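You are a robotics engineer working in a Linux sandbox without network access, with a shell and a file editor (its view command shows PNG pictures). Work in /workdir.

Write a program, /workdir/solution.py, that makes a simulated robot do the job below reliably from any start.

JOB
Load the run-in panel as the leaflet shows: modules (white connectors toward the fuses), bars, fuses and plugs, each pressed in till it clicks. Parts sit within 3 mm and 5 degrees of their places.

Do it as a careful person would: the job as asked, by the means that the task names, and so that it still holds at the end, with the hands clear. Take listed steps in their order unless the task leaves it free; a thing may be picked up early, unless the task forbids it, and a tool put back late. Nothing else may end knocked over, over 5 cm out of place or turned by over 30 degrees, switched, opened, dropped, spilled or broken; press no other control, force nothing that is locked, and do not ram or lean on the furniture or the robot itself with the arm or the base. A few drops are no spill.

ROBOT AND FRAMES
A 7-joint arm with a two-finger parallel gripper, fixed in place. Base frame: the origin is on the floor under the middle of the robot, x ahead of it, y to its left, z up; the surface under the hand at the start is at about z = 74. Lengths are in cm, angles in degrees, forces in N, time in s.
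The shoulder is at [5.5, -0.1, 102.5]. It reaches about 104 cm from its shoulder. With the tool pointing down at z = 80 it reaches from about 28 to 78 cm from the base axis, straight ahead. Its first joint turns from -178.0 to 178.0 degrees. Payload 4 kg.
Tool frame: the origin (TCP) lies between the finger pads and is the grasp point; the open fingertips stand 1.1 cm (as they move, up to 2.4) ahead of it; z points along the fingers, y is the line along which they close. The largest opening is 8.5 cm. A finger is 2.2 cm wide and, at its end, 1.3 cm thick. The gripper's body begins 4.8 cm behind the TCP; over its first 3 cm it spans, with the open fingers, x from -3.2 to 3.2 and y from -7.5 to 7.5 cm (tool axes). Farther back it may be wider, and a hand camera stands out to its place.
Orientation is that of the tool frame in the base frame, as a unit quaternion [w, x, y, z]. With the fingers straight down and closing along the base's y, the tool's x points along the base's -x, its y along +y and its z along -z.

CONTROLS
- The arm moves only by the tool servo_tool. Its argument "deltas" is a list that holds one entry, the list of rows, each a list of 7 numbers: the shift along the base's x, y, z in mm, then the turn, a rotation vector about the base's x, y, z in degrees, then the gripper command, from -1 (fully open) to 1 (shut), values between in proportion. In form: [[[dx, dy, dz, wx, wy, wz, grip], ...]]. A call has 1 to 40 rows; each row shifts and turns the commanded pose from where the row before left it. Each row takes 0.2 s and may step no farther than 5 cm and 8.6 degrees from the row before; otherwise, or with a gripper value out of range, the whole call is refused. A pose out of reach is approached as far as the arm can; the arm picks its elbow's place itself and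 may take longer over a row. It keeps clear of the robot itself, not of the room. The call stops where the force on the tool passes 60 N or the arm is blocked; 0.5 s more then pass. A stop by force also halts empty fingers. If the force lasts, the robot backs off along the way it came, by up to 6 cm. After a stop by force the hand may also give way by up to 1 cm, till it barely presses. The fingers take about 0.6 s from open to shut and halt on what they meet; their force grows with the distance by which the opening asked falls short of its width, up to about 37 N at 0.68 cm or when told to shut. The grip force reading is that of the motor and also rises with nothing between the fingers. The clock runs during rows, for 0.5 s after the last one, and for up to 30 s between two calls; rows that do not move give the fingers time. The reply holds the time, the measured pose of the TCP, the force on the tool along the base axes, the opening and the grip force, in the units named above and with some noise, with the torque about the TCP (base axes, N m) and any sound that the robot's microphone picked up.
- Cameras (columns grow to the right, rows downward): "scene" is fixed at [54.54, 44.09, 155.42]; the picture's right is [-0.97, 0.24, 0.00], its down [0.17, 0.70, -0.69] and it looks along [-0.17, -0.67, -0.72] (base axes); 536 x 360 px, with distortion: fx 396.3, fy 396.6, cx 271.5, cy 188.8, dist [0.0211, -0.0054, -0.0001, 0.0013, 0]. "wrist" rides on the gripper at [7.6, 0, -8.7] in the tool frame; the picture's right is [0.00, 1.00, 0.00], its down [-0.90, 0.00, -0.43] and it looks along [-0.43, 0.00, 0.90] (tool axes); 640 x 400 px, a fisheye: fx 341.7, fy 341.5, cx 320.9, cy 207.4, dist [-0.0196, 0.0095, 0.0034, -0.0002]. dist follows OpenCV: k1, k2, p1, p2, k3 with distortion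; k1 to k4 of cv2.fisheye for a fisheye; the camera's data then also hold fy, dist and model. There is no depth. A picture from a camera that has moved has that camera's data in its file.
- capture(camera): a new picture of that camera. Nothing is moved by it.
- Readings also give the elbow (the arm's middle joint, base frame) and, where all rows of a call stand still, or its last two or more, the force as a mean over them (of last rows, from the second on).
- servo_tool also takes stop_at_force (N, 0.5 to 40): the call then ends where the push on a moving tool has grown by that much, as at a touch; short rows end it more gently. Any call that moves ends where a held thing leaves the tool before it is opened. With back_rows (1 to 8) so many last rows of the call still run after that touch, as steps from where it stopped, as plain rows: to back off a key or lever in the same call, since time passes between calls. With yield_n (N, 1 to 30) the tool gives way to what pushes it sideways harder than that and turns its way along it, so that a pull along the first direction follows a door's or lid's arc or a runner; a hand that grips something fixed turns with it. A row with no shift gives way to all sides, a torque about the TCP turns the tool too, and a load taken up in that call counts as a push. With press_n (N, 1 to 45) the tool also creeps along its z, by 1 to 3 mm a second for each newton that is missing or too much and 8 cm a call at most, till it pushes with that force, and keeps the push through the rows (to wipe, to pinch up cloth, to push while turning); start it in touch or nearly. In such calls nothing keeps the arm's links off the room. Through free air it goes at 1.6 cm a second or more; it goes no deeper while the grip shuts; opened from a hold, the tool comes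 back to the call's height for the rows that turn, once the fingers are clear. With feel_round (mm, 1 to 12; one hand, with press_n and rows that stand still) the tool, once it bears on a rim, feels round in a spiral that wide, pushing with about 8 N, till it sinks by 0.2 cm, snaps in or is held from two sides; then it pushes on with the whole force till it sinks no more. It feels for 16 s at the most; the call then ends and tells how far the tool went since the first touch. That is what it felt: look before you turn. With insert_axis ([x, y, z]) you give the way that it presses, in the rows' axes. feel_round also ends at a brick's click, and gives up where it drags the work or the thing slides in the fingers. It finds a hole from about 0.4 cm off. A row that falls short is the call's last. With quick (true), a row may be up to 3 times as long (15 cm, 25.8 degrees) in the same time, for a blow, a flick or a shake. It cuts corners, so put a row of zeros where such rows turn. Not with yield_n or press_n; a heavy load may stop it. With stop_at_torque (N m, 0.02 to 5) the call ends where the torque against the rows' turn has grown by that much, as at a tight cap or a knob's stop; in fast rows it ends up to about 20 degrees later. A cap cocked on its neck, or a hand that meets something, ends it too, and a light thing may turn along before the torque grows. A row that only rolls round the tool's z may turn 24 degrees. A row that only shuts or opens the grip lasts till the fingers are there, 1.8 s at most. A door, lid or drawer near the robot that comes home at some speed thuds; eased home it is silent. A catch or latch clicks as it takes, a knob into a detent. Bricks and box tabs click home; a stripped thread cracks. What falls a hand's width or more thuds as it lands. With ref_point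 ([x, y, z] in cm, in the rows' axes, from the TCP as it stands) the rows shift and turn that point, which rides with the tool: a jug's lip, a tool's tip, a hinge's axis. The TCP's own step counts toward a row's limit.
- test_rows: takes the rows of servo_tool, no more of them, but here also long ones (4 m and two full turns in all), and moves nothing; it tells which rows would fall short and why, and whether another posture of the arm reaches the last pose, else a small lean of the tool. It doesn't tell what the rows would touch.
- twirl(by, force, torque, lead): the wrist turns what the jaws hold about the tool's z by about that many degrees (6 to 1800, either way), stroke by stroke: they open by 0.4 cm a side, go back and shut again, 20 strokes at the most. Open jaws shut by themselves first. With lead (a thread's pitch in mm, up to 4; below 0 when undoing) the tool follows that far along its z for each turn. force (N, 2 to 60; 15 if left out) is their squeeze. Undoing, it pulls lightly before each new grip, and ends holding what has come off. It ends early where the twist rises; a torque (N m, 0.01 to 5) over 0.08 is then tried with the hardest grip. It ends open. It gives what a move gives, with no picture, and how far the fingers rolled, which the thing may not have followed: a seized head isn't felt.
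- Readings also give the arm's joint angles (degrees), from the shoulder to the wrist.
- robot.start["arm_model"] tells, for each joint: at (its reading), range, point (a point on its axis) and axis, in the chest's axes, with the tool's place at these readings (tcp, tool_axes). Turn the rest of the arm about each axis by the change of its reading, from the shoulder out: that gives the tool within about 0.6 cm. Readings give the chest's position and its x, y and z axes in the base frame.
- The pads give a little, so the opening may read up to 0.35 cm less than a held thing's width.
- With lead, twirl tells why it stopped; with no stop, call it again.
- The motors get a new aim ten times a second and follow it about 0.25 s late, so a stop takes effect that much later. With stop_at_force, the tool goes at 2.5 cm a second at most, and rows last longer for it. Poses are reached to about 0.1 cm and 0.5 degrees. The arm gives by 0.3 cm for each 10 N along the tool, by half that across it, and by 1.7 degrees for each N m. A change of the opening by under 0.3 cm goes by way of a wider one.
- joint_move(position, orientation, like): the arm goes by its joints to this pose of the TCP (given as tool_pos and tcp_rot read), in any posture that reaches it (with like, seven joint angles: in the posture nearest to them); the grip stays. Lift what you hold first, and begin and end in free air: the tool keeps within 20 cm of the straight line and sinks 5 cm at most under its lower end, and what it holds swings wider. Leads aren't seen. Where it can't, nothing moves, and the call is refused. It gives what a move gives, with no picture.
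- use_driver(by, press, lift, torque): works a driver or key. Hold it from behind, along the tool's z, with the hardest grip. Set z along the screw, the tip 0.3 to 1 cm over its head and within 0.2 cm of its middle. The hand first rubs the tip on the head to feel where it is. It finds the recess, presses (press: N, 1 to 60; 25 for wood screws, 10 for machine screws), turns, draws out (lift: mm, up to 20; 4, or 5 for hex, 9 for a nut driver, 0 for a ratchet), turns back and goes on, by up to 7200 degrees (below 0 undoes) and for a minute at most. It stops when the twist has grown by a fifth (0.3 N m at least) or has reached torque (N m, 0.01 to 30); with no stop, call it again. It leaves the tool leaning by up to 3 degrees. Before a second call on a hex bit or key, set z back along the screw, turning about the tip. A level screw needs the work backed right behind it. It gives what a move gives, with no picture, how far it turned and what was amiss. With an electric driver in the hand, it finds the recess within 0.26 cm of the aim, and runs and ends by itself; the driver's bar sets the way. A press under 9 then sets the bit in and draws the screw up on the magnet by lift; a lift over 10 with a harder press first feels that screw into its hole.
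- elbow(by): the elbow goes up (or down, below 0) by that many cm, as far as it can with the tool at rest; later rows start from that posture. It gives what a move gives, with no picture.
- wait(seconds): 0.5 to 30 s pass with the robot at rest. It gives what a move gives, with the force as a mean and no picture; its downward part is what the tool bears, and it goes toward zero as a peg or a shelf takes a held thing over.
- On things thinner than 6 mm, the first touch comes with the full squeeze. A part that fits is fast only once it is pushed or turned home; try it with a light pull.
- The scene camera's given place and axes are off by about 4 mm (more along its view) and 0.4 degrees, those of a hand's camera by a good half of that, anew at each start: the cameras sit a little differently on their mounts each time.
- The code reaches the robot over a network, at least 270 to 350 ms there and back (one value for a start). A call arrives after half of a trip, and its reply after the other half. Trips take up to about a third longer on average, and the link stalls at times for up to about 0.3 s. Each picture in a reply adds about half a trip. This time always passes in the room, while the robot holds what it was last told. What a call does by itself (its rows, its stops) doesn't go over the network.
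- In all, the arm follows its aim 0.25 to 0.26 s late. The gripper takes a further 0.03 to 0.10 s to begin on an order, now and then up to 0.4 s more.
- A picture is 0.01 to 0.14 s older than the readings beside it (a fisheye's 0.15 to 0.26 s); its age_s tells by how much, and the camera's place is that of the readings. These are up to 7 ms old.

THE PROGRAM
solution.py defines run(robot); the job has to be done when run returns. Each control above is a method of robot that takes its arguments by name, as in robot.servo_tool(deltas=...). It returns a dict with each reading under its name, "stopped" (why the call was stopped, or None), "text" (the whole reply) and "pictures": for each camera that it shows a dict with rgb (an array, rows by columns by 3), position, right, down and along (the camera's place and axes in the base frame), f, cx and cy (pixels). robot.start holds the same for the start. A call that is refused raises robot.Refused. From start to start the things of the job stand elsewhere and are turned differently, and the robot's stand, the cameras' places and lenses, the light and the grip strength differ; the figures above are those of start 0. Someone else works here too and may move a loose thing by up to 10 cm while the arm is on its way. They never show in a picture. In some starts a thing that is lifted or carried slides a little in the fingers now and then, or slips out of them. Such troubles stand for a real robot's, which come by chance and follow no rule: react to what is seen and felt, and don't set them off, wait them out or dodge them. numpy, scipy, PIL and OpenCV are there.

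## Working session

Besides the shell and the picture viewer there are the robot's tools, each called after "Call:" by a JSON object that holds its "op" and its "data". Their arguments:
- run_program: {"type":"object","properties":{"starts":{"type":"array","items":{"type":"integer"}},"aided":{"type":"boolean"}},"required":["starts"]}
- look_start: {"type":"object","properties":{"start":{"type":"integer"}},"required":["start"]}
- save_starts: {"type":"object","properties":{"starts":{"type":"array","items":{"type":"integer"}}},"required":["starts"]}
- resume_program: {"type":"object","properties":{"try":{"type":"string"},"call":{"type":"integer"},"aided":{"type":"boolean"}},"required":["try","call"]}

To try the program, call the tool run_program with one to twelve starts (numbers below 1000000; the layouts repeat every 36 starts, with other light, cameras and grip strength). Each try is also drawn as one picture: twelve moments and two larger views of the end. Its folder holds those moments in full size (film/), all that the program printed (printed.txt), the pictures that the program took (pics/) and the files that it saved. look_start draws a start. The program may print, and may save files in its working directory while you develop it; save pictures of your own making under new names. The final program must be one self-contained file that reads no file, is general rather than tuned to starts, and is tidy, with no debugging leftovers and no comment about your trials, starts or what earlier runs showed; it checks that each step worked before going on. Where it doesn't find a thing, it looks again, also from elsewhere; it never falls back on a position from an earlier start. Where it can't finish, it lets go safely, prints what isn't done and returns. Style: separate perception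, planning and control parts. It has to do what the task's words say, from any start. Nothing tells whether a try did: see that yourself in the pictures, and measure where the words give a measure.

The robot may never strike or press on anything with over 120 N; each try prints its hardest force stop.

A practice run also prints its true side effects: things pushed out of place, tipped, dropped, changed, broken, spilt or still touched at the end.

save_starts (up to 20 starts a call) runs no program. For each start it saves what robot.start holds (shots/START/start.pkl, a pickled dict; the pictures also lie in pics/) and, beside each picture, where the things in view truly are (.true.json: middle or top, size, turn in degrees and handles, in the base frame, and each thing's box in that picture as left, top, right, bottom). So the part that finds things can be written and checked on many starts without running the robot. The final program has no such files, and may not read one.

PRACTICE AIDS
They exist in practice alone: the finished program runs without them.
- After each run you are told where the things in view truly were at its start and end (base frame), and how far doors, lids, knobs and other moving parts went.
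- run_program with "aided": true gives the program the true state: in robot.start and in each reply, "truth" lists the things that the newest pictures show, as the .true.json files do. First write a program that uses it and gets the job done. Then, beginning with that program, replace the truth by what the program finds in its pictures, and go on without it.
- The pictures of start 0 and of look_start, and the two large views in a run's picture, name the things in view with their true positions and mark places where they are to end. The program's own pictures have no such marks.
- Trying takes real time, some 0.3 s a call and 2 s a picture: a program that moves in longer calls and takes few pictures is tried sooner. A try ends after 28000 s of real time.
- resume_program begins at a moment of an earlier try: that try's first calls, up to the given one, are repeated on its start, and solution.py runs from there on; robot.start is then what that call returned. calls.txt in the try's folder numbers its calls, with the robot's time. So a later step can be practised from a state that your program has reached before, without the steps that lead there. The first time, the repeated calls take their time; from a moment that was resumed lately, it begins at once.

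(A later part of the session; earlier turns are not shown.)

Call:
{"op": "run_program", "data": {"starts": [7,17,1,25,6,4,26,27], "aided": true}}

```text
start 7: the program ran to its end; ended at 2178 s after 912 calls; force stops 0; side effects: ri carrier was pushed out of place; picture: runs/012_start7/film.png
truly, at the start (base frame, cm): plug-in module middle [76.8, -30.7, 74.8], turned 29.0 degrees; plug-in module middle [78.4, -38.2, 74.8], turned 140.0 degrees; plug-in module middle [57.1, -36.9, 75.4], turned -67.0 degrees; plug-in module middle [49.4, -10.6, 74.8], turned 132.0 degrees; plug-in module middle [53.0, -17.5, 75.3], turned 126.0 degrees; plug-in module middle [73.5, 1.7, 74.8], turned 32.0 degrees; plug-in module middle [63.9, -24.2, 75.2], turned -136.0 degrees; plug-in module middle [42.9, -12.9, 74.8], turned -84.0 degrees; plug-in module middle [85.8, -15.7, 74.8], turned -100.0 degrees; hold-down bar middle [16.5, -40.5, 75.0], turned -109.0 degrees; hold-down bar middle [41.5, -55.7, 75.0], turned 48.0 degrees; hold-down bar middle [13.7, -75.2, 75.0], turned -61.0 degrees; fuse middle [60.8, -41.1, 74.3], turned 106.0 degrees; fuse middle [31.9, -47.0, 74.8], turned 78.0 degrees; fuse middle [-2.6, -54.0, 74.3], turned 159.0 degrees; supply link middle [31.1, -53.8, 75.5], turned -28.0 degrees
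truly, at the end (base frame, cm): plug-in module middle [45.8, -30.6, 76.5], turned -135.0 degrees; plug-in module middle [41.4, -34.9, 76.5], turned -135.0 degrees; plug-in module middle [54.9, -30.8, 76.5], turned -135.0 degrees; plug-in module middle [36.8, -30.3, 76.5], turned -135.0 degrees; plug-in module middle [45.5, -21.5, 76.5], turned -135.0 degrees; plug-in module middle [50.5, -35.2, 76.5], turned -135.0 degrees; plug-in module middle [50.2, -26.2, 76.5], turned -135.0 degrees; plug-in module middle [46.1, -39.6, 76.5], turned -135.0 degrees; plug-in module middle [41.1, -25.9, 76.5], turned -136.0 degrees; hold-down bar middle [45.8, -30.6, 78.4], turned -135.0 degrees; hold-down bar middle [50.5, -35.2, 78.4], turned 45.0 degrees; hold-down bar middle [41.1, -25.9, 78.4], turned -135.0 degrees; fuse middle [49.7, -6.2, 74.9], turned 85.0 degrees; fuse middle [31.2, -35.9, 76.5], turned 45.0 degrees; loopback plug middle [24.2, -57.7, 74.8], turned -17.0 degrees; module carrier middle [52.9, -4.4, 74.6], turned -97.0 degrees
blue module: the fingers met something on their way down; trying again
blue module: the fingers met something on their way down; trying again
blue module: the fingers met something on their way down; trying again
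blue module: the fingers met something on their way down; trying again
blue module: the fingers met something on their way down; trying again
blue module: the fingers met something on their way down; trying again
blue module: the fingers met something on their way down; trying again
blue module: the fingers met something on their way down; trying again
blue module: the fingers met something on their way down; trying again
blue module: the fingers met something on their way down; trying again
blue module: the fingers didn't close on it as they should; trying again
blue module: it isn't held as it should be; trying again
red module: the fingers met something on their way down; trying again
red module: the fingers didn't close on it as they should; trying again
red module: the fingers didn't close on it as they should; trying again
red module: it isn't held as it should be; trying again
pink fuse: it isn't held as it should be; trying again
purple fuse: the fingers met something on their way down; trying again
purple fuse: the fingers met something on their way down; trying again
purple fuse: the fingers met something on their way down; trying again
purple fuse: the fingers met something on their way down; trying again
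purple fuse: the fingers met something on their way down; trying again
purple fuse: the fingers met something on their way down; trying again
purple fuse: the fingers met something on their way down; trying again
purple fuse: the fingers met something on their way down; trying again
purple fuse: the fingers met something on their way down; trying again
purple fuse: the fingers met something on their way down; trying again
purple fuse: the fingers met something on their way down; trying again
Stopped: purple fuse: the fingers met something on their way down
Not done: purple fuse, white plug, yellow plug

start 17: the program ran to its end; ended at 1020 s after 417 calls; force stops 0; side effects: none; picture: runs/012_start17/film.png
truly, at the start (base frame, cm): plug-in module middle [41.1, 47.2, 74.8], turned -162.0 degrees; plug-in module middle [28.7, 20.3, 74.8], turned -106.0 degrees; plug-in module middle [56.2, 37.7, 75.2], turned -92.0 degrees; plug-in module middle [29.7, 36.7, 74.8], turned 121.0 degrees; plug-in module middle [31.1, 29.0, 74.8], turned -62.0 degrees; plug-in module middle [61.5, 3.5, 74.8], turned -107.0 degrees; plug-in module middle [57.0, 47.2, 74.8], turned -130.0 degrees; plug-in module middle [31.7, 6.5, 75.4], turned 173.0 degrees; plug-in module middle [60.6, 17.2, 74.8], turned -178.0 degrees; hold-down bar middle [34.0, -43.0, 76.2], turned -86.0 degrees; hold-down bar middle [50.5, -32.3, 75.0], turned 90.0 degrees; hold-down bar middle [43.1, -39.4, 76.2], turned -86.0 degrees; fuse middle [33.3, -25.2, 74.3], turned 12.0 degrees; fuse middle [37.0, -41.5, 74.7], turned -171.0 degrees; fuse middle [45.4, -21.2, 74.6], turned 0.0 degrees; supply link middle [62.2, -16.1, 75.5], turned 21.0 degrees
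truly, at the end (base frame, cm): plug-in module middle [50.6, 7.0, 76.5], turned -90.0 degrees; plug-in module middle [44.0, -5.4, 76.5], turned -90.0 degrees; plug-in module middle [44.0, 0.8, 76.5], turned -90.0 degrees; plug-in module middle [37.4, -5.4, 76.5], turned -90.0 degrees; plug-in module middle [50.6, 0.8, 76.5], turned -89.0 degrees; plug-in module middle [37.4, 7.0, 76.5], turned -90.0 degrees; plug-in module middle [44.0, 7.0, 76.5], turned -90.0 degrees; plug-in module middle [37.4, 0.8, 76.5], turned -90.0 degrees; plug-in module middle [50.6, -5.4, 76.5], turned -90.0 degrees; hold-down bar middle [37.4, 0.8, 78.4], turned -90.0 degrees; hold-down bar middle [50.6, 0.8, 78.4], turned 90.0 degrees; hold-down bar middle [44.0, 0.8, 78.4], turned 90.0 degrees; fuse middle [50.6, -13.3, 76.5], turned 90.0 degrees; fuse middle [44.0, -13.3, 76.5], turned 90.0 degrees; fuse middle [37.4, -13.3, 76.5], turned -90.0 degrees; supply link middle [47.6, -17.2, 77.1], turned 90.0 degrees
The panel is loaded.

start 1: the program crashed; ended at 1492 s after 654 calls; force stops 0; side effects: none; picture: runs/012_start1/film.png
truly, at the start (base frame, cm): plug-in module middle [61.7, 9.6, 75.3], turned 26.0 degrees; plug-in module middle [57.6, 21.3, 74.8], turned 93.0 degrees; plug-in module middle [62.8, 50.5, 74.8], turned -42.0 degrees; plug-in module middle [52.1, 52.4, 74.8], turned 27.0 degrees; plug-in module middle [73.6, 25.7, 74.8], turned -95.0 degrees; plug-in module middle [61.1, -1.5, 75.4], turned 47.0 degrees; plug-in module middle [47.2, 22.8, 74.8], turned 177.0 degrees; plug-in module middle [39.8, 21.1, 75.2], turned 150.0 degrees; plug-in module middle [65.7, 25.7, 74.8], turned 23.0 degrees; hold-down bar middle [35.2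, -29.3, 75.0], turned 103.0 degrees; hold-down bar middle [47.0, -32.5, 76.2], turned -90.0 degrees; hold-down bar middle [67.1, -45.1, 75.0], turned -3.0 degrees; fuse middle [55.0, -40.1, 74.3], turned 151.0 degrees; fuse middle [66.9, -21.8, 74.3], turned -118.0 degrees; fuse middle [78.9, -38.4, 74.3], turned -66.0 degrees; supply link middle [41.2, -45.3, 75.5], turned 177.0 degrees
truly, at the end (base frame, cm): plug-in module middle [49.0, 5.8, 76.5], turned -90.0 degrees; plug-in module middle [55.6, 12.0, 76.5], turned -90.0 degrees; plug-in module middle [49.0, -0.4, 76.5], turned -90.0 degrees; plug-in module middle [55.6, 5.8, 76.5], turned -90.0 degrees; plug-in module middle [42.4, -0.4, 76.5], turned -90.0 degrees; plug-in module middle [42.4, 12.0, 76.5], turned -90.0 degrees; plug-in module middle [42.4, 5.8, 76.5], turned -90.0 degrees; plug-in module middle [49.0, 12.0, 76.5], turned -90.0 degrees; plug-in module middle [55.6, -0.4, 76.5], turned -89.0 degrees; hold-down bar middle [55.6, 5.8, 78.4], turned -90.0 degrees; hold-down bar middle [39.2, -32.5, 75.0], turned -84.0 degrees; hold-down bar middle [42.4, 5.8, 78.4], turned -90.0 degrees; fuse middle [55.0, -40.1, 74.3], turned 151.0 degrees; fuse middle [66.9, -21.8, 74.3], turned -118.0 degrees; supply link middle [39.6, -46.5, 74.8], turned -116.0 degrees; loopback plug middle [42.0, -16.4, 75.6], turned 5.0 degrees
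ion.py", line 1917, in carry_out
    handler.take(move)
    ~~~~~~~~~~~~^^^^^^
  File "solution.py", line 1729, in take
    raise Trouble("the fingers didn't close on it as they should")
<run_path>.Trouble: the fingers didn't close on it as they should

During handling of the above exception, another exception occurred:

Traceback (most recent call last):
  File "solution.py", line 1991, in run
    try: _run(robot)
         ~~~~^^^^^^^
  File "solution.py", line 1976, in run
    job.load(kind, colour)
    ~~~~~~~~^^^^^^^^^^^^^^
  File "solution.py", line 1961, in load
    self.recover(move)
    ~~~~~~~~~~~~^^^^^^
  File "solution.py", line 1939, in recover
    self.find(move.part, carry(self.arm.pose, Z * 2))
    ~~~~~~~~~^^^^^^^^^^^^^^^^^^^^^^^^^^^^^^^^^^^^^^^^
  File "solution.py", line 1878, in find
    world.search(scout.look_twice(near, 25), near, 16)
    ~~~~~~~~~~~~^^^^^^^^^^^^^^^^^^^^^^^^^^^^^^^^^^^^^^
  File "/workdir/dev/hooks.py", line 14, in g
    b=before(*a,**k) if before else None; t=time.process_time(); r=f(*a,**k)
                                                                   ~^^^^^^^^
  File "solution.py", line 1011, in search
    self._search_colour(lost, views, Plan(self.bench, xs, ys, 0.25))
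    ~~~~~~~~~~~~~~~~~~~^^^^^^^^^^^^^^^^^^^^^^^^^^^^^^^^^^^^^^^^^^^^^
  File "solution.py", line 1023, in _search_colour
    pose, share = identify(model, seed, sharpest(views, seed[:3, 3], 3), terrain)
                  ~~~~~~~~^^^^^^^^^^^^^^^^^^^^^^^^^^^^^^^^^^^^^^^^^^^^^^^^^^^^^^^
  File "solution.py", line 918, in identify
    poses, scores = guesses(part, seed, score, terrain)
                    ~~~~~~~^^^^^^^^^^^^^^^^^^^^^^^^^^^^
  File "solution.py", line 862, in guesses
    poses, scores = climb(score, poses, shape, (0.6, 0.4, 0.3))
                    ~~~~~^^^^^^^^^^^^^^^^^^^^^^^^^^^^^^^^^^^^^^
  File "solution.py", line 849, in climb
    scores = score(trials.reshape(-1, 4, 4)).reshape(len(poses), -1)
             ~~~~~^^^^^^^^^^^^^^^^^^^^^^^^^^
  File "solution.py", line 912, in score
    return (likeness(poses) + 0.08 * np.clip(usual, 0, 0.8)
            ~~~~~~~~^^^^^^^
  File "solution.py", line 833, in __call__
    return score / len(self.layers)
           ~~~~~~^~~~~~~~~~~~~~~~~~
ZeroDivisionError: division by zero

start 25: the program ran to its end; ended at 1365 s after 621 calls; force stops 0; side effects: none; picture: runs/012_start25/film.png
truly, at the start (base frame, cm): plug-in module middle [46.1, 5.7, 74.8], turned 175.0 degrees; plug-in module middle [67.8, -19.0, 74.8], turned 154.0 degrees; plug-in module middle [72.0, 1.4, 74.8], turned -179.0 degrees; plug-in module middle [42.4, -2.3, 74.8], turned 71.0 degrees; plug-in module middle [73.6, -24.9, 74.8], turned -57.0 degrees; plug-in module middle [58.3, -32.3, 74.8], turned -24.0 degrees; plug-in module middle [28.6, -10.6, 74.8], turned -169.0 degrees; plug-in module middle [51.0, -13.7, 75.1], turned -166.0 degrees; plug-in module middle [63.9, 14.1, 74.8], turned 160.0 degrees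; hold-down bar middle [12.3, -42.6, 76.1], turned 47.0 degrees; hold-down bar middle [16.3, -23.5, 75.0], turned 62.0 degrees; hold-down bar middle [23.0, -72.9, 75.0], turned 53.0 degrees; fuse middle [2.8, -62.7, 74.3], turned 164.0 degrees; fuse middle [40.6, -40.8, 74.3], turned -39.0 degrees; fuse middle [53.8, -36.5, 74.3], turned 123.0 degrees; supply link middle [34.3, -58.0, 76.2], turned 101.0 degrees
truly, at the end (base frame, cm): plug-in module middle [38.7, -23.5, 76.5], turned -135.0 degrees; plug-in module middle [47.8, -23.8, 76.5], turned -135.0 degrees; plug-in module middle [34.4, -27.9, 76.5], turned -135.0 degrees; plug-in module middle [43.4, -28.1, 76.5], turned -135.0 degrees; plug-in module middle [38.5, -14.4, 76.5], turned -135.0 degrees; plug-in module middle [29.7, -23.2, 76.5], turned -135.0 degrees; plug-in module middle [43.1, -19.1, 76.5], turned -135.0 degrees; plug-in module middle [34.1, -18.8, 76.5], turned -135.0 degrees; plug-in module middle [39.0, -32.5, 76.5], turned -135.0 degrees; hold-down bar middle [34.1, -18.8, 78.4], turned 45.0 degrees; hold-down bar middle [38.7, -23.5, 78.4], turned -135.0 degrees; hold-down bar middle [43.4, -28.1, 78.4], turned 45.0 degrees; fuse middle [33.5, -38.1, 76.5], turned 45.0 degrees; fuse middle [28.8, -33.4, 76.5], turned 45.0 degrees; fuse middle [24.1, -28.8, 76.5], turned 45.0 degrees; supply link middle [28.6, -38.8, 77.0], turned -135.0 degrees
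bar: it slipped out of the fingers; trying again
pink fuse: it slipped out of the fingers; trying again
pink fuse: it isn't held as it should be; trying again
orange fuse: it isn't held as it should be; trying again
orange fuse: the fingers didn't close on it as they should; trying again
purple fuse: the fingers didn't close on it as they should; trying again
The panel is loaded.

start 6: the program ran to its end; ended at 1250 s after 550 calls; force stops 0; side effects: none; picture: runs/012_start6/film.png
truly, at the start (base frame, cm): plug-in module middle [49.7, -34.3, 74.8], turned -128.0 degrees; plug-in module middle [48.5, 4.0, 74.8], turned 93.0 degrees; plug-in module middle [45.7, -16.0, 75.2], turned -23.0 degrees; plug-in module middle [40.5, -3.6, 74.8], turned -137.0 degrees; plug-in module middle [41.0, -37.9, 75.5], turned -15.0 degrees; plug-in module middle [54.7, -28.1, 74.8], turned 106.0 degrees; plug-in module middle [67.3, -18.6, 74.8], turned -76.0 degrees; plug-in module middle [29.2, -15.2, 75.2], turned 52.0 degrees; plug-in module middle [74.3, 0.5, 74.8], turned -139.0 degrees; hold-down bar middle [1.4, -57.9, 76.1], turned 37.0 degrees; hold-down bar middle [-6.2, -49.5, 75.0], turned -152.0 degrees; hold-down bar middle [9.8, -29.1, 75.0], turned -130.0 degrees; fuse middle [20.4, -47.1, 74.3], turned 31.0 degrees; fuse middle [19.2, -67.3, 74.3], turned 94.0 degrees; fuse middle [33.5, -48.5, 74.3], turned 11.0 degrees; supply link middle [27.4, -69.4, 75.5], turned -119.0 degrees
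truly, at the end (base frame, cm): plug-in module middle [44.3, -27.3, 76.5], turned -135.0 degrees; plug-in module middle [30.8, -31.4, 76.5], turned -135.0 degrees; plug-in module middle [35.2, -27.0, 76.5], turned -135.0 degrees; plug-in module middle [39.9, -31.7, 76.5], turned -135.0 degrees; plug-in module middle [34.9, -18.0, 76.5], turned -135.0 degrees; plug-in module middle [26.2, -26.7, 76.5], turned -135.0 degrees; plug-in module middle [35.5, -36.1, 76.5], turned -135.0 degrees; plug-in module middle [30.5, -22.4, 76.5], turned -135.0 degrees; plug-in module middle [39.6, -22.6, 76.5], turned -135.0 degrees; hold-down bar middle [39.9, -31.7, 78.4], turned -135.0 degrees; hold-down bar middle [35.2, -27.0, 78.4], turned -135.0 degrees; hold-down bar middle [30.5, -22.4, 78.4], turned 45.0 degrees; fuse middle [29.9, -41.7, 76.5], turned 45.0 degrees; fuse middle [25.2, -37.0, 76.5], turned 45.0 degrees; fuse middle [20.6, -32.3, 76.5], turned 45.0 degrees; supply link middle [25.0, -42.4, 77.0], turned 45.0 degrees
green module: the fingers didn't close on it as they should; trying again
green module: it isn't held as it should be; trying again
red module: it isn't held as it should be; trying again
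orange fuse: the fingers didn't close on it as they should; trying again
The panel is loaded.

start 4: the program ran to its end; ended at 1306 s after 594 calls; force stops 0; side effects: none; picture: runs/012_start4/film.png
truly, at the start (base frame, cm): plug-in module middle [80.0, -8.0, 74.8], turned 6.0 degrees; plug-in module middle [67.0, -37.2, 74.8], turned 118.0 degrees; plug-in module middle [83.4, -33.7, 74.8], turned 31.0 degrees; plug-in module middle [56.0, -1.5, 74.8], turned -147.0 degrees; plug-in module middle [40.8, -13.1, 74.8], turned 130.0 degrees; plug-in module middle [34.1, -19.4, 74.8], turned -72.0 degrees; plug-in module middle [55.2, -25.2, 75.0], turned 145.0 degrees; plug-in module middle [69.2, 6.0, 74.8], turned 9.0 degrees; plug-in module middle [48.6, -4.3, 74.8], turned -136.0 degrees; hold-down bar middle [4.5, -55.2, 74.7], turned 49.0 degrees; hold-down bar middle [13.5, -58.7, 76.2], turned -137.0 degrees; hold-down bar middle [16.3, -74.0, 76.4], turned -9.0 degrees; fuse middle [37.3, -59.8, 74.3], turned -16.0 degrees; fuse middle [3.1, -51.9, 74.3], turned 72.0 degrees; fuse middle [26.4, -68.6, 74.5], turned 135.0 degrees; supply link middle [33.8, -68.0, 75.5], turned 153.0 degrees
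truly, at the end (base frame, cm): plug-in module middle [51.3, -34.4, 76.5], turned -135.0 degrees; plug-in module middle [37.9, -38.5, 76.5], turned -135.0 degrees; plug-in module middle [42.3, -34.1, 76.5], turned -135.0 degrees; plug-in module middle [42.0, -25.0, 76.5], turned -135.0 degrees; plug-in module middle [46.9, -38.8, 76.5], turned -135.0 degrees; plug-in module middle [33.2, -33.8, 76.5], turned -135.0 degrees; plug-in module middle [42.6, -43.1, 76.5], turned -134.0 degrees; plug-in module middle [37.6, -29.4, 76.5], turned -135.0 degrees; plug-in module middle [46.7, -29.7, 76.5], turned -135.0 degrees; hold-down bar middle [37.6, -29.4, 78.4], turned 45.0 degrees; hold-down bar middle [46.9, -38.8, 78.4], turned -135.0 degrees; hold-down bar middle [42.3, -34.1, 78.4], turned 45.0 degrees; fuse middle [37.0, -48.7, 76.5], turned 45.0 degrees; fuse middle [32.3, -44.1, 76.5], turned 45.0 degrees; fuse middle [27.7, -39.4, 76.5], turned 45.0 degrees; supply link middle [32.0, -49.5, 77.0], turned -135.0 degrees
green module: it isn't held as it should be; trying again
purple fuse: the fingers didn't close on it as they should; trying again
white plug: it isn't held as it should be; trying again
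white plug: it isn't held as it should be; trying again
white plug: it isn't held as it should be; trying again
The panel is loaded.

start 26: the program ran to its end; ended at 1138 s after 509 calls; force stops 0; side effects: none; picture: runs/012_start26/film.png
truly, at the start (base frame, cm): plug-in module middle [65.4, -25.8, 74.8], turned -161.0 degrees; plug-in module middle [72.6, -19.4, 74.8], turned -80.0 degrees; plug-in module middle [62.5, 12.3, 74.8], turned -60.0 degrees; plug-in module middle [71.4, 7.9, 74.8], turned -139.0 degrees; plug-in module middle [55.9, 5.0, 74.8], turned -24.0 degrees; plug-in module middle [49.8, -14.1, 75.4], turned -19.0 degrees; plug-in module middle [84.9, -16.2, 74.8], turned 163.0 degrees; plug-in module middle [55.2, -37.5, 74.8], turned -142.0 degrees; plug-in module middle [49.4, -4.0, 74.8], turned -153.0 degrees; hold-down bar middle [9.3, -50.0, 76.2], turned -132.0 degrees; hold-down bar middle [9.0, -41.8, 75.0], turned 44.0 degrees; hold-down bar middle [6.8, -65.0, 75.9], turned 39.0 degrees; fuse middle [41.5, -63.4, 74.3], turned -138.0 degrees; fuse middle [47.2, -43.7, 74.3], turned 145.0 degrees; fuse middle [12.2, -32.3, 74.3], turned -80.0 degrees; supply link middle [11.5, -74.0, 75.5], turned 146.0 degrees
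truly, at the end (base frame, cm): plug-in module middle [37.9, -31.4, 76.5], turned -135.0 degrees; plug-in module middle [42.3, -27.0, 76.5], turned -135.0 degrees; plug-in module middle [51.3, -27.3, 76.5], turned -135.0 degrees; plug-in module middle [46.9, -31.7, 76.5], turned -135.0 degrees; plug-in module middle [42.0, -18.0, 76.5], turned -135.0 degrees; plug-in module middle [33.2, -26.7, 76.5], turned -135.0 degrees; plug-in module middle [37.6, -22.4, 76.5], turned -135.0 degrees; plug-in module middle [46.7, -22.6, 76.5], turned -135.0 degrees; plug-in module middle [42.6, -36.1, 76.5], turned -135.0 degrees; hold-down bar middle [42.3, -27.0, 78.4], turned -135.0 degrees; hold-down bar middle [46.9, -31.7, 78.4], turned 45.0 degrees; hold-down bar middle [37.6, -22.4, 78.4], turned 45.0 degrees; fuse middle [37.0, -41.7, 76.5], turned 45.0 degrees; fuse middle [32.4, -37.0, 76.5], turned 45.0 degrees; fuse middle [27.7, -32.3, 76.5], turned 45.0 degrees; supply link middle [32.1, -42.4, 77.0], turned 45.0 degrees
green module: it didn't click; trying again
red module: it doesn't sit in its place; trying again
The panel is loaded.

start 27: the program ran to its end; ended at 1450 s after 514 calls; force stops 0; side effects: none; picture: runs/012_start27/film.png
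truly, at the start (base frame, cm): plug-in module middle [58.6, -4.9, 74.8], turned 18.0 degrees; plug-in module middle [53.0, 39.5, 74.8], turned 49.0 degrees; plug-in module middle [27.8, 27.2, 74.8], turned -75.0 degrees; plug-in module middle [31.8, 45.1, 74.8], turned -61.0 degrees; plug-in module middle [22.8, 14.7, 74.8], turned -104.0 degrees; plug-in module middle [51.7, -7.0, 75.3], turned 44.0 degrees; plug-in module middle [61.9, 36.1, 74.8], turned -120.0 degrees; plug-in module middle [59.4, 19.9, 74.8], turned 25.0 degrees; plug-in module middle [57.3, 6.7, 74.8], turned 16.0 degrees; hold-down bar middle [28.9, -40.0, 76.2], turned -91.0 degrees; hold-down bar middle [26.4, -14.8, 74.7], turned 90.0 degrees; hold-down bar middle [61.8, -30.9, 75.4], turned 165.0 degrees; fuse middle [38.9, -28.4, 74.3], turned 26.0 degrees; fuse middle [46.5, -33.7, 74.3], turned -75.0 degrees; fuse middle [42.8, -24.0, 74.3], turned -180.0 degrees; supply link middle [53.6, -45.2, 75.5], turned -164.0 degrees
truly, at the end (base frame, cm): plug-in module middle [45.6, 7.0, 76.5], turned -90.0 degrees; plug-in module middle [39.0, -5.4, 76.5], turned -90.0 degrees; plug-in module middle [39.0, 0.8, 76.5], turned -90.0 degrees; plug-in module middle [45.6, 0.8, 76.5], turned -90.0 degrees; plug-in module middle [32.4, -5.4, 76.5], turned -90.0 degrees; plug-in module middle [32.4, 7.0, 76.5], turned -90.0 degrees; plug-in module middle [32.4, 0.8, 76.5], turned -90.0 degrees; plug-in module middle [45.6, -5.4, 76.5], turned -90.0 degrees; plug-in module middle [39.0, 7.0, 76.5], turned -90.0 degrees; hold-down bar middle [45.6, 0.8, 78.4], turned 90.0 degrees; hold-down bar middle [26.2, -15.0, 74.7], turned 95.0 degrees; hold-down bar middle [39.0, 0.8, 78.4], turned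 -90.0 degrees; fuse middle [38.9, -28.4, 74.3], turned 26.0 degrees; fuse middle [46.5, -33.7, 74.3], turned -75.0 degrees; fuse middle [42.8, -24.0, 74.3], turned -180.0 degrees; supply link middle [53.6, -45.2, 75.5], turned -164.0 degrees
green module: it isn't held as it should be; trying again
bar: there is no way to take it; trying again
Stopped: bar: there is no way to take it
Not done: bar, pink fuse, orange fuse, purple fuse, white plug, yellow plug
```

View /workdir/runs/012_start17/film.png

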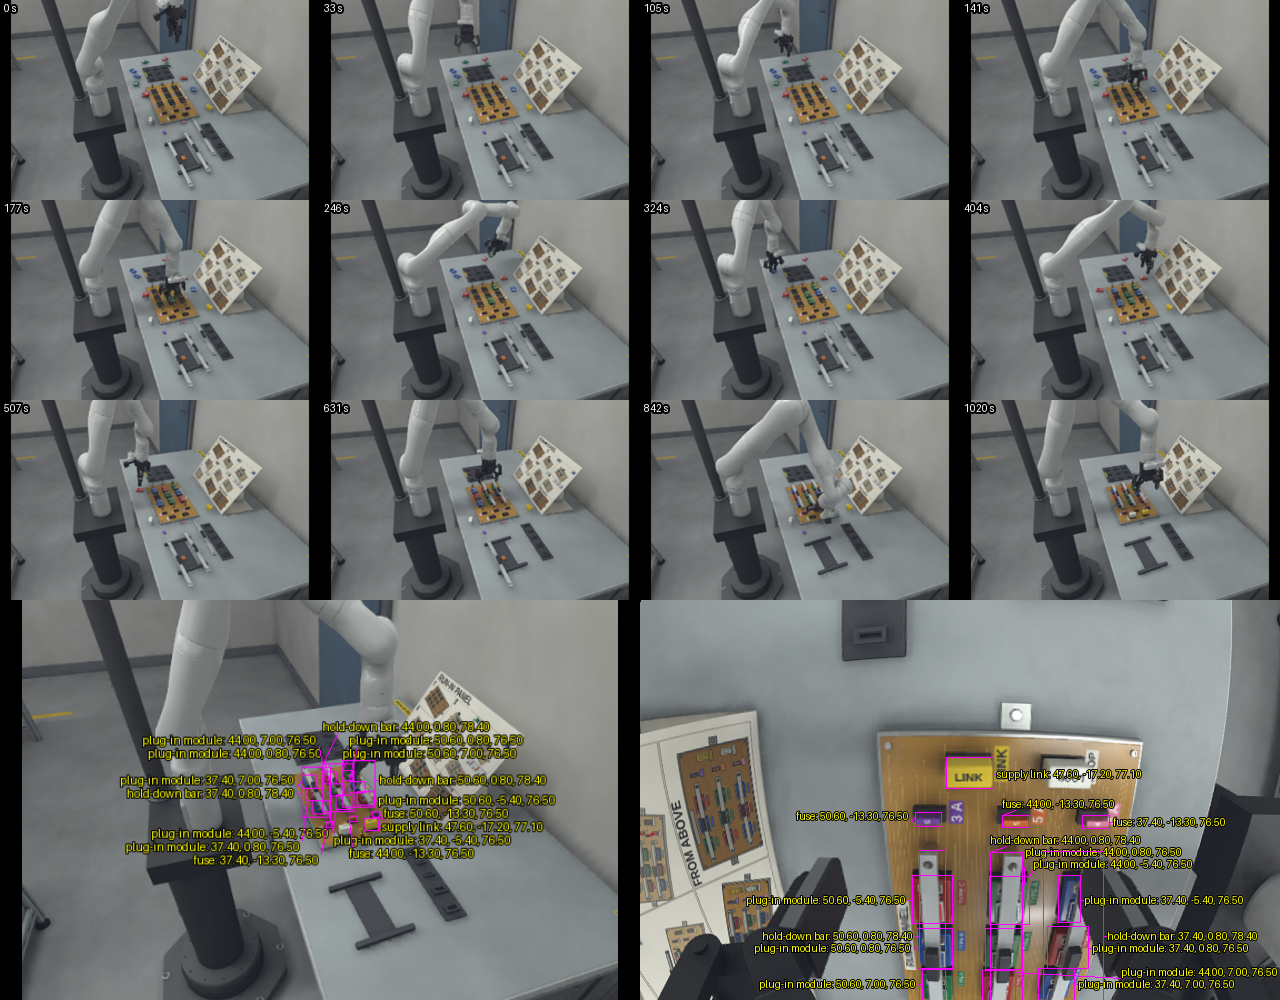

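```bash
cd /workdir; tail -qn1 runs/012_start*/log.txt; grep -n "^  \|stopped\|heard" runs/012_start7/log.txt | sed -n '22,62p' | cut -c1-210
```

```text
END cpu 186s mem 264MB real 1610s
END cpu 115s mem 263MB real 1095s
END cpu 140s mem 264MB real 1490s
END cpu 110s mem 263MB real 1240s
END cpu 207s mem 271MB real 1486s
END cpu 136s mem 263MB real 1398s
END cpu 138s mem 264MB real 1400s
END cpu 285s mem 263MB real 2077s
111:#94 servo [0.2, 0.7, -15.1] {'stop_at_force': 2.5} t=239.5 p=[54.51, -2.1, 79.32] F=[-0.6, 0.4, 0.7] gap=3.18  ['stopped in row 4: the force on the tool changed by as much as was asked; the commanded pos']
116:  PLAN green module at [-25.  -14.3   2.1] -> seat [6.2 0.  0.5] cost 2.7 w 3.2 spare 0.65 lean [37, 52] 0.2s
120:  CONFIRM green module True [-0.14  0.03 -0.2 ] [ 1.4  1.8 -0.4] share 0.52 up [1.   0.01 0.03] 0.3s
121:  PLAN green module at [-24.8 -14.4   2. ] -> seat [6.2 0.  0.5] cost 2.7 w 3.2 spare 0.65 lean [36, 52] 0.2s
134:  INHAND green module share 0.50 d [-0.03  0.06  0.01] rot [ 0.  -0.1 -0. ]
136:#115 servo [0.0, 0.0, -12.1] {'stop_at_force': 6} t=280.4 p=[40.85, -35.61, 78.61] F=[0.2, 2.2, 1.2] gap=3.21  ['stopped in row 13: the force on the tool changed by as much as was asked; the commanded po']
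137:#116 servo [0.0, 0.0, -10.0] {'stop_at_force': 18} t=283.4 p=[40.82, -35.55, 78.42] F=[-0.5, 3.7, 15.3] gap=3.21  ['heard: snap']
138:  INSERTED green module [-0.15  0.   -0.14] [0.1 0.8 0.1] ['snap']
147:  SITS green module True [-0.03 -0.02 -0.03] [-0.1 -0.4  0.2] share 0.56
148:  PLAN blue module at [-42.5  -3.2  -0.6] -> seat [0.  6.6 0.6] cost 0.3 w 3.2 spare 0.65 lean [8, 0] 0.8s
153:  CONFIRM blue module True [-0.07 -0.02  0.01] [ 0.  -0.1  0.1] share 0.64 up [ 0.14 -0.    0.99] 1.1s
154:  PLAN blue module at [-42.4  -3.2  -0.6] -> seat [0.  6.6 0.6] cost 0.2 w 3.2 spare 0.65 lean [8, 0] 0.3s
166:  INHAND blue module share 0.57 d [ 0.02 -0.02  0.03] rot [-0.   0.3 -0. ]
169:#142 servo [0.0, 0.0, -11.8] {'stop_at_force': 6} t=334.3 p=[50.47, -35.26, 78.64] F=[1.4, 0.9, -2.0] gap=3.22  ['heard: snap', 'stopped in row 12: the force on the tool changed by as much as was asked; the
170:  INSERTED blue module [-0.02 -0.06  0.06] [-0.9  0.2  0.2] ['snap']
176:  SITS blue module True [-0.06 -0.01 -0.01] [-0.1 -1.3  0. ] share 0.63
177:  PLAN blue module at [-16.6 -11.5  -0.6] -> seat [ 6.2 -6.6  0.6] cost 1.0 w 3.2 spare 0.28 lean [8, 0] 0.4s
181:  CONFIRM blue module False [0. 0. 0.] [0. 0. 0.] share 0.05 up [0.14 0.   0.99] 1.0s
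186:  SEARCH 0s [('blue module', [-12.1, -19.2, -0.6])]
187:  PLAN blue module at [-12.1 -19.2  -0.6] -> seat [ 6.2 -6.6  0.6] cost 0.8 w 3.2 spare 0.65 lean [8, 0] 0.3s
190:  CONFIRM blue module True [-0.01 -0.04  0.  ] [0.1 0.  0.8] share 0.61 up [ 0.14 -0.    0.99] 1.0s
191:  PLAN blue module at [-12.1 -19.3  -0.6] -> seat [ 6.2 -6.6  0.6] cost 0.7 w 3.2 spare 0.65 lean [8, 0] 0.2s
194:#159 servo [0.0, 0.0, -25.0] {'stop_at_force': 5} t=372.2 p=[40.3, -8.39, 77.84] F=[0.9, -0.1, 1.1] gap=4.5  ['stopped in row 5: the force on the tool changed by as much as was asked; the commanded pos']
195:  PRINT blue module: the fingers met something on their way down; trying again
203:  SEARCH 0s [('blue module', [-12.1, -19.2, -0.6])]
204:  PLAN blue module at [-12.1 -19.2  -0.6] -> seat [ 6.2 -6.6  0.6] cost 0.9 w 3.2 spare 0.65 lean [8, 0] 0.4s
208:  CONFIRM blue module True [-0.02 -0.04  0.  ] [ 0.2 -0.   1.2] share 0.68 up [ 0.14 -0.    0.99] 1.4s
209:  PLAN blue module at [-12.2 -19.2  -0.6] -> seat [ 6.2 -6.6  0.6] cost 0.7 w 3.2 spare 0.65 lean [8, 0] 0.3s
212:#172 servo [0.0, 0.0, -25.0] {'stop_at_force': 5} t=412.9 p=[40.36, -8.4, 77.84] F=[0.1, -0.1, 1.3] gap=4.51  ['stopped in row 5: the force on the tool changed by as much as was asked; the commanded pos']
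213:  PRINT blue module: the fingers met something on their way down; trying again
222:  SEARCH 0s [('blue module', [-12.1, -19.2, -0.6])]
223:  PLAN blue module at [-12.1 -19.2  -0.6] -> seat [-6.2 -6.6  0.6] cost 2.1 w 3.2 spare 0.65 lean [31, 23] 0.3s
226:  CONFIRM blue module True [ 0.04 -0.06  0.  ] [ 0.1 -0.   0.4] share 0.57 up [0.14 0.   0.99] 1.2s
227:  PLAN blue module at [-12.1 -19.3  -0.6] -> seat [-6.2 -6.6  0.6] cost 1.9 w 3.2 spare 0.65 lean [31, 23] 0.3s
230:#185 servo [-0.0, -0.0, -25.0] {'stop_at_force': 5} t=440.7 p=[41.13, -8.45, 77.96] F=[0.7, 0.3, 1.2] gap=4.51  ['stopped in row 5: the force on the tool changed by as much as was asked; the commanded pos']
231:  PRINT blue module: the fingers met something on their way down; trying again
239:  SEARCH 0s [('blue module', [-12.1, -19.2, -0.6])]
240:  PLAN blue module at [-12.1 -19.2  -0.6] -> seat [-6.2 -6.6  0.6] cost 2.2 w 3.2 spare 0.65 lean [31, 23] 0.3s
245:  CONFIRM blue module True [ 0.01 -0.05 -0.  ] [ 0.1 -0.1  0.4] share 0.72 up [ 0.15 -0.    0.99] 1.4s
246:  PLAN blue module at [-12.2 -19.3  -0.6] -> seat [-6.2 -6.6  0.6] cost 2.0 w 3.2 spare 0.65 lean [31, 23] 0.3s
249:#199 servo [0.0, 0.0, -25.0] {'stop_at_force': 5} t=482.8 p=[40.8, -8.38, 77.96] F=[0.1, 0.1, 1.4] gap=4.54  ['stopped in row 5: the force on the tool changed by as much as was asked; the commanded pos']
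```

```bash
cd /workdir && sed -n '14,116p' runs/012_start7/log.txt | cut -c1-200 | grep -v "capture" | sed 's/ \[[-0-9, ]*\]  t=/ t=/' | awk 'NR>22' | cut -c1-170; ls runs/012_start7/pics | head -40 | tr '\n' ' '
```

```text
#39 servo [0.0, 0.0, -10.0] {'stop_at_force': 18} t=112.2 p=[55.03, -30.64, 78.84] F=[-6.0, 5.6, 16.0] gap=3.26  
  INSERTED green module [-0.12 -0.08  0.15] [-0.5 -0.   0.1] []
#40 servo [0.0, 0.0, 5.9]  t=113.3 p=[55.03, -30.64, 78.85] F=[-3.8, 2.9, 7.1] gap=3.26  
#41 servo [0.0, 0.0, 2.5]  t=114.4 p=[55.02, -30.63, 78.86] F=[-1.6, 2.4, 2.4] gap=3.26  
#42 servo [0.0, 0.0, 0.7]  t=115.4 p=[55.0, -30.68, 78.89] F=[-1.0, 3.3, 2.4] gap=3.26  
#43 servo [0.0, 0.0, 0.7]  t=116.5 p=[54.99, -30.69, 78.9] F=[0.2, 1.9, 1.1] gap=3.26  
#44 servo [0.0, 0.0, 0.0]  t=117.7 p=[54.97, -30.75, 78.81] F=[0.1, -1.0, 0.6] gap=3.82  ['mean force: [-0.05, 0.44, -0.06]']
#45 servo [0.0, 0.0, 15.0]  t=119.3 p=[55.01, -30.65, 80.32] F=[0.6, 0.1, 0.0] gap=3.82  
#46 servo [0.0, 0.0, 35.0]  t=120.7 p=[55.08, -30.75, 83.87] F=[-0.2, 0.3, 0.0] gap=3.82  
#47 servo [0.0, 0.0, 0.0]  t=122.2 p=[55.12, -30.72, 83.78] F=[0.9, -0.2, -0.2] gap=8.51  ['mean force: [-0.1, 0.0, -0.03]']
#48 joint t=124.7 p=[54.06, -31.71, 84.79] F=[-1.1, 1.3, -0.5] gap=8.51 [-35, 46, -2, 74, 2, 60, -133] 
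#49 servo [0.0, 0.0, 0.0]  t=126.3 p=[54.09, -31.76, 84.75] F=[-0.6, -0.4, -0.2] gap=0.0  ['mean force: [-0.06, 0.11, 0.05]']
#50 servo [-0.0, 0.0, -40.0] {'stop_at_force': 6} t=128.8 p=[54.13, -31.81, 80.72] F=[-0.3, -0.2, 0.8] gap=0.0  
#51 servo [-0.0, 0.0, -20.0] {'stop_at_force': 20} t=133.0 p=[54.05, -31.78, 79.8] F=[-5.8, 3.0, 19.1] gap=0.0  ['heard: snap']
#52 servo [-0.0, 0.4, 49.8]  t=134.3 p=[54.06, -31.71, 83.7] F=[0.0, 0.4, -0.5] gap=0.0  
#53 servo [0.0, 0.0, 0.0]  t=135.9 p=[54.08, -31.72, 83.73] F=[-0.2, 0.3, 0.8] gap=8.5  ['mean force: [-0.07, 0.08, 0.01]']
  SITS green module True [-0.05  0.04 -0.03] [-0.6 -0.8 -0.1] share 0.57
  PLAN green module at [-21.8  22.1  -0.6] -> seat [ 0.  -0.   0.5] cost 1.2 w 3.2 spare 0.65 lean [23, 15] 0.6s
#55 joint t=138.4 p=[54.09, -31.79, 86.22] F=[0.0, 0.3, 1.1] gap=8.5 [-34, 45, -1, 73, 0, 62, -132] 
#56 joint t=141.2 p=[76.07, -31.21, 81.95] F=[-0.3, 0.1, 0.0] gap=8.5 [-32, 69, 1, 34, -22, 67, -112] 
  CONFIRM green module True [ 0.07  0.06 -0.01] [-0.1  0.  -0. ] share 0.58 up [ 0.14 -0.    0.99] 1.1s
  PLAN green module at [-21.9  22.   -0.6] -> seat [ 0.  -0.   0.5] cost 1.2 w 3.2 spare 0.65 lean [23, 15] 0.3s
#58 servo [0.0, 0.0, 0.0]  t=144.7 p=[76.06, -31.24, 81.97] F=[-0.1, -0.1, 0.4] gap=4.47  ['mean force: [0.09, -0.43, 0.04]']
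#59 servo [0.3, 0.9, -20.0] {'stop_at_force': 6} t=146.4 p=[76.22, -31.18, 80.03] F=[-0.5, 1.1, 0.0] gap=4.47  
#60 servo [-1.6, -0.1, -0.2] {'stop_at_force': 6} t=147.5 p=[76.06, -31.16, 79.97] F=[-0.9, -0.6, -0.6] gap=4.47  
#61 servo [0.0, -0.0, -25.0] {'stop_at_force': 5} t=149.4 p=[76.02, -31.19, 77.51] F=[0.1, -0.1, -0.1] gap=4.47  
#62 servo [0.0, -0.0, -5.0] {'stop_at_force': 2.5} t=151.6 p=[76.02, -31.23, 77.07] F=[-0.2, -1.0, -0.5] gap=4.47  
#63 servo [0.0, 0.0, 0.0]  t=153.4 p=[76.02, -31.22, 77.06] F=[0.7, -0.7, -0.6] gap=3.21  ['mean force: [-0.18, -0.13, 0.04]']
#64 servo [-0.5, -0.2, 50.5]  t=155.4 p=[75.87, -31.33, 81.98] F=[0.1, -0.4, -0.1] gap=3.21  
#65 joint_move REFUSED it found no way there; nothing moved
#66 joint t=159.2 p=[69.3, -31.32, 82.97] F=[-0.5, 1.0, 0.6] gap=3.21 [-31, 61, 0, 46, -12, 66, -68] 
#67 joint t=162.4 p=[62.0, -30.95, 84.42] F=[0.2, 0.2, -1.1] gap=3.21 [-30, 53, 0, 60, -3, 65, -24] 
#68 joint t=165.7 p=[54.27, -30.56, 86.42] F=[-1.3, 0.2, 0.4] gap=3.21 [-29, 46, 1, 72, 6, 64, 21] 
#69 joint t=168.9 p=[46.37, -30.13, 88.77] F=[-0.5, 1.0, -0.4] gap=3.21 [-28, 38, 0, 85, 16, 63, 65] 
#70 joint t=170.3 p=[46.36, -30.18, 83.7] F=[0.1, 0.0, -1.6] gap=3.21 [-28, 42, 0, 88, 17, 56, 63] 
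#71 servo [0.0, -0.0, -33.0] {'stop_at_force': 6} t=172.6 p=[46.31, -30.2, 80.46] F=[0.2, -0.9, -0.8] gap=3.21  
  INHAND green module share 0.52 d [-0.02  0.05  0.02] rot [0.  0.5 0. ]
#73 servo [-0.1, 0.7, -7.9] {'stop_at_force': 6} t=174.5 p=[46.31, -30.1, 79.66] F=[-0.3, -0.9, -0.4] gap=3.21  
#74 servo [0.0, 0.0, -12.4] {'stop_at_force': 6} t=177.7 p=[46.24, -30.13, 78.84] F=[-1.1, -0.8, -0.4] gap=3.21  ['heard: snap', 'stopped in row 11: the force on the tool
  INSERTED green module [ 0.06 -0.01  0.07] [0.  0.6 0. ] ['snap']
#75 servo [0.0, 0.0, 0.0]  t=179.0 p=[46.38, -30.1, 78.88] F=[-0.4, 0.0, -0.6] gap=3.74  ['mean force: [-0.42, 0.02, -0.32]']
#76 servo [0.0, 0.0, 15.0]  t=180.6 p=[46.3, -30.04, 80.44] F=[-0.2, -0.8, 0.4] gap=3.74  
#77 servo [0.0, 0.0, 35.0]  t=181.9 p=[46.41, -30.07, 83.95] F=[0.6, -0.7, 0.2] gap=3.74  
#78 servo [0.0, 0.0, 0.0]  t=183.3 p=[46.41, -30.09, 83.93] F=[-0.7, 0.1, 0.2] gap=8.5  ['mean force: [-0.07, 0.02, 0.11]']
  SITS green module True [ 0.15 -0.    0.  ] [ 0.3 -0.2 -0.1] share 0.60
  PLAN green module at [-17.6  28.5  -0.6] -> ASIDE [-24.6 -14.6   0.9] cost 5.3 w 3.2 spare 0.65 lean [59, 23] 11.2s
#80 joint t=200.4 p=[77.1, -37.14, 81.34] F=[0.9, -0.4, 1.0] gap=8.5 [-22, 61, 0, 85, -35, -28, 22] 
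  CONFIRM green module True [ 0.06  0.03 -0.01] [0. 0. 0.] share 0.57 up [ 0.14 -0.    0.99] 1.1s
  PLAN green module at [-17.6  28.4  -0.6] -> ASIDE [-24.6 -14.6   0.9] cost 5.1 w 3.2 spare 0.65 lean [59, 23] 11.1s
#82 servo [0.0, 0.0, 0.0]  t=214.7 p=[77.1, -37.14, 81.35] F=[-0.6, -0.7, 0.2] gap=4.52  ['mean force: [-0.31, 0.0, -0.25]']
#83 servo [-0.7, 0.2, -20.0] {'stop_at_force': 6} t=216.6 p=[77.01, -37.08, 79.19] F=[0.3, 0.7, 0.0] gap=4.52  
#84 servo [0.3, -0.6, 1.2] {'stop_at_force': 6} t=217.8 p=[77.04, -37.13, 79.44] F=[-0.6, 0.8, 0.7] gap=4.52  
#85 servo [0.0, 0.0, -25.0] {'stop_at_force': 5} t=219.7 p=[77.07, -37.16, 76.97] F=[-0.7, 0.8, -0.1] gap=4.52  
#86 servo [0.0, 0.0, -5.0] {'stop_at_force': 2.5} t=221.9 p=[77.08, -37.18, 76.33] F=[-0.1, 0.4, 0.3] gap=4.52  
#87 servo [0.0, 0.0, 0.0]  t=223.7 p=[77.07, -37.28, 76.38] F=[0.6, 0.0, -0.5] gap=3.18  ['mean force: [0.06, 0.1, 0.06]']
#88 servo [0.3, -1.4, 50.7]  t=225.8 p=[77.26, -37.24, 81.48] F=[0.7, 0.2, -0.7] gap=3.18  
#89 joint t=232.3 p=[54.38, -2.03, 85.65] F=[0.0, 0.2, -0.3] gap=3.18 [4, 49, 1, 72, 9, 80, 23] 
#90 joint t=233.5 p=[54.41, -2.03, 83.09] F=[-0.3, 0.4, 0.0] gap=3.18 [4, 51, 1, 73, 9, 77, 23] 
#91 servo [0.0, 0.0, -38.0] {'stop_at_force': 6} t=235.9 p=[54.5, -2.1, 79.33] F=[0.3, 0.4, 1.5] gap=3.18  
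  INHAND green module share 0.29 d [-0.03  0.06 -0.  ] rot [-0.   0.7  0. ]
#93 servo [0.2, 0.8, -8.3] {'stop_at_force': 6} t=237.9 p=[54.5, -2.13, 79.32] F=[0.4, -0.4, 0.8] gap=3.18  ['stopped in row 2: the force on the tool changed by as much a
#94 servo [0.2, 0.7, -15.1] {'stop_at_force': 2.5} t=239.5 p=[54.51, -2.1, 79.32] F=[-0.6, 0.4, 0.7] gap=3.18  ['stopped in row 4: the force on the tool changed by as muc
#95 servo [0.0, 0.0, 0.0]  t=240.7 p=[54.45, -2.0, 79.32] F=[0.1, -0.5, -1.2] gap=4.49  ['mean force: [-0.06, 0.39, 0.09]']
#96 servo [0.0, 0.0, 15.0]  t=242.4 p=[54.5, -2.02, 80.9] F=[-0.6, -0.7, -0.3] gap=4.49  
#97 servo [0.0, 0.0, 35.0]  t=243.6 p=[54.48, -2.12, 84.35] F=[0.0, 0.1, -0.7] gap=4.49  
#98 servo [0.0, 0.0, 0.0]  t=245.1 p=[54.45, -2.11, 84.31] F=[-0.7, 0.1, -0.3] gap=8.48  ['mean force: [0.17, -0.3, -0.42]']
  PLAN green module at [-25.  -14.3   2.1] -> seat [6.2 0.  0.5] cost 2.7 w 3.2 spare 0.65 lean [37, 52] 0.2s
000_scene.json 000_scene.png 000_wrist.json 000_wrist.png 002_wrist.json 002_wrist.png 005_wrist.json 005_wrist.png 007_wrist.json 007_wrist.png 010_wrist.json 010_wrist.png 013_wrist.json 013_wrist.png 015_wrist.json 015_wrist.png 018_wrist.json 018_wrist.png 020_wrist.json 020_wrist.png 023_wrist.json 023_wrist.png 025_wrist.json 025_wrist.png 028_wrist.json 028_wrist.png 030_wrist.json 030_wrist.png 033_wrist.json 033_wrist.png 045_wrist.json 045_wrist.png 068_wrist.json 068_wrist.png 072_wrist.json 072_wrist.png 090_wrist.json 090_wrist.png 098_wrist.json 098_wrist.png 
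```

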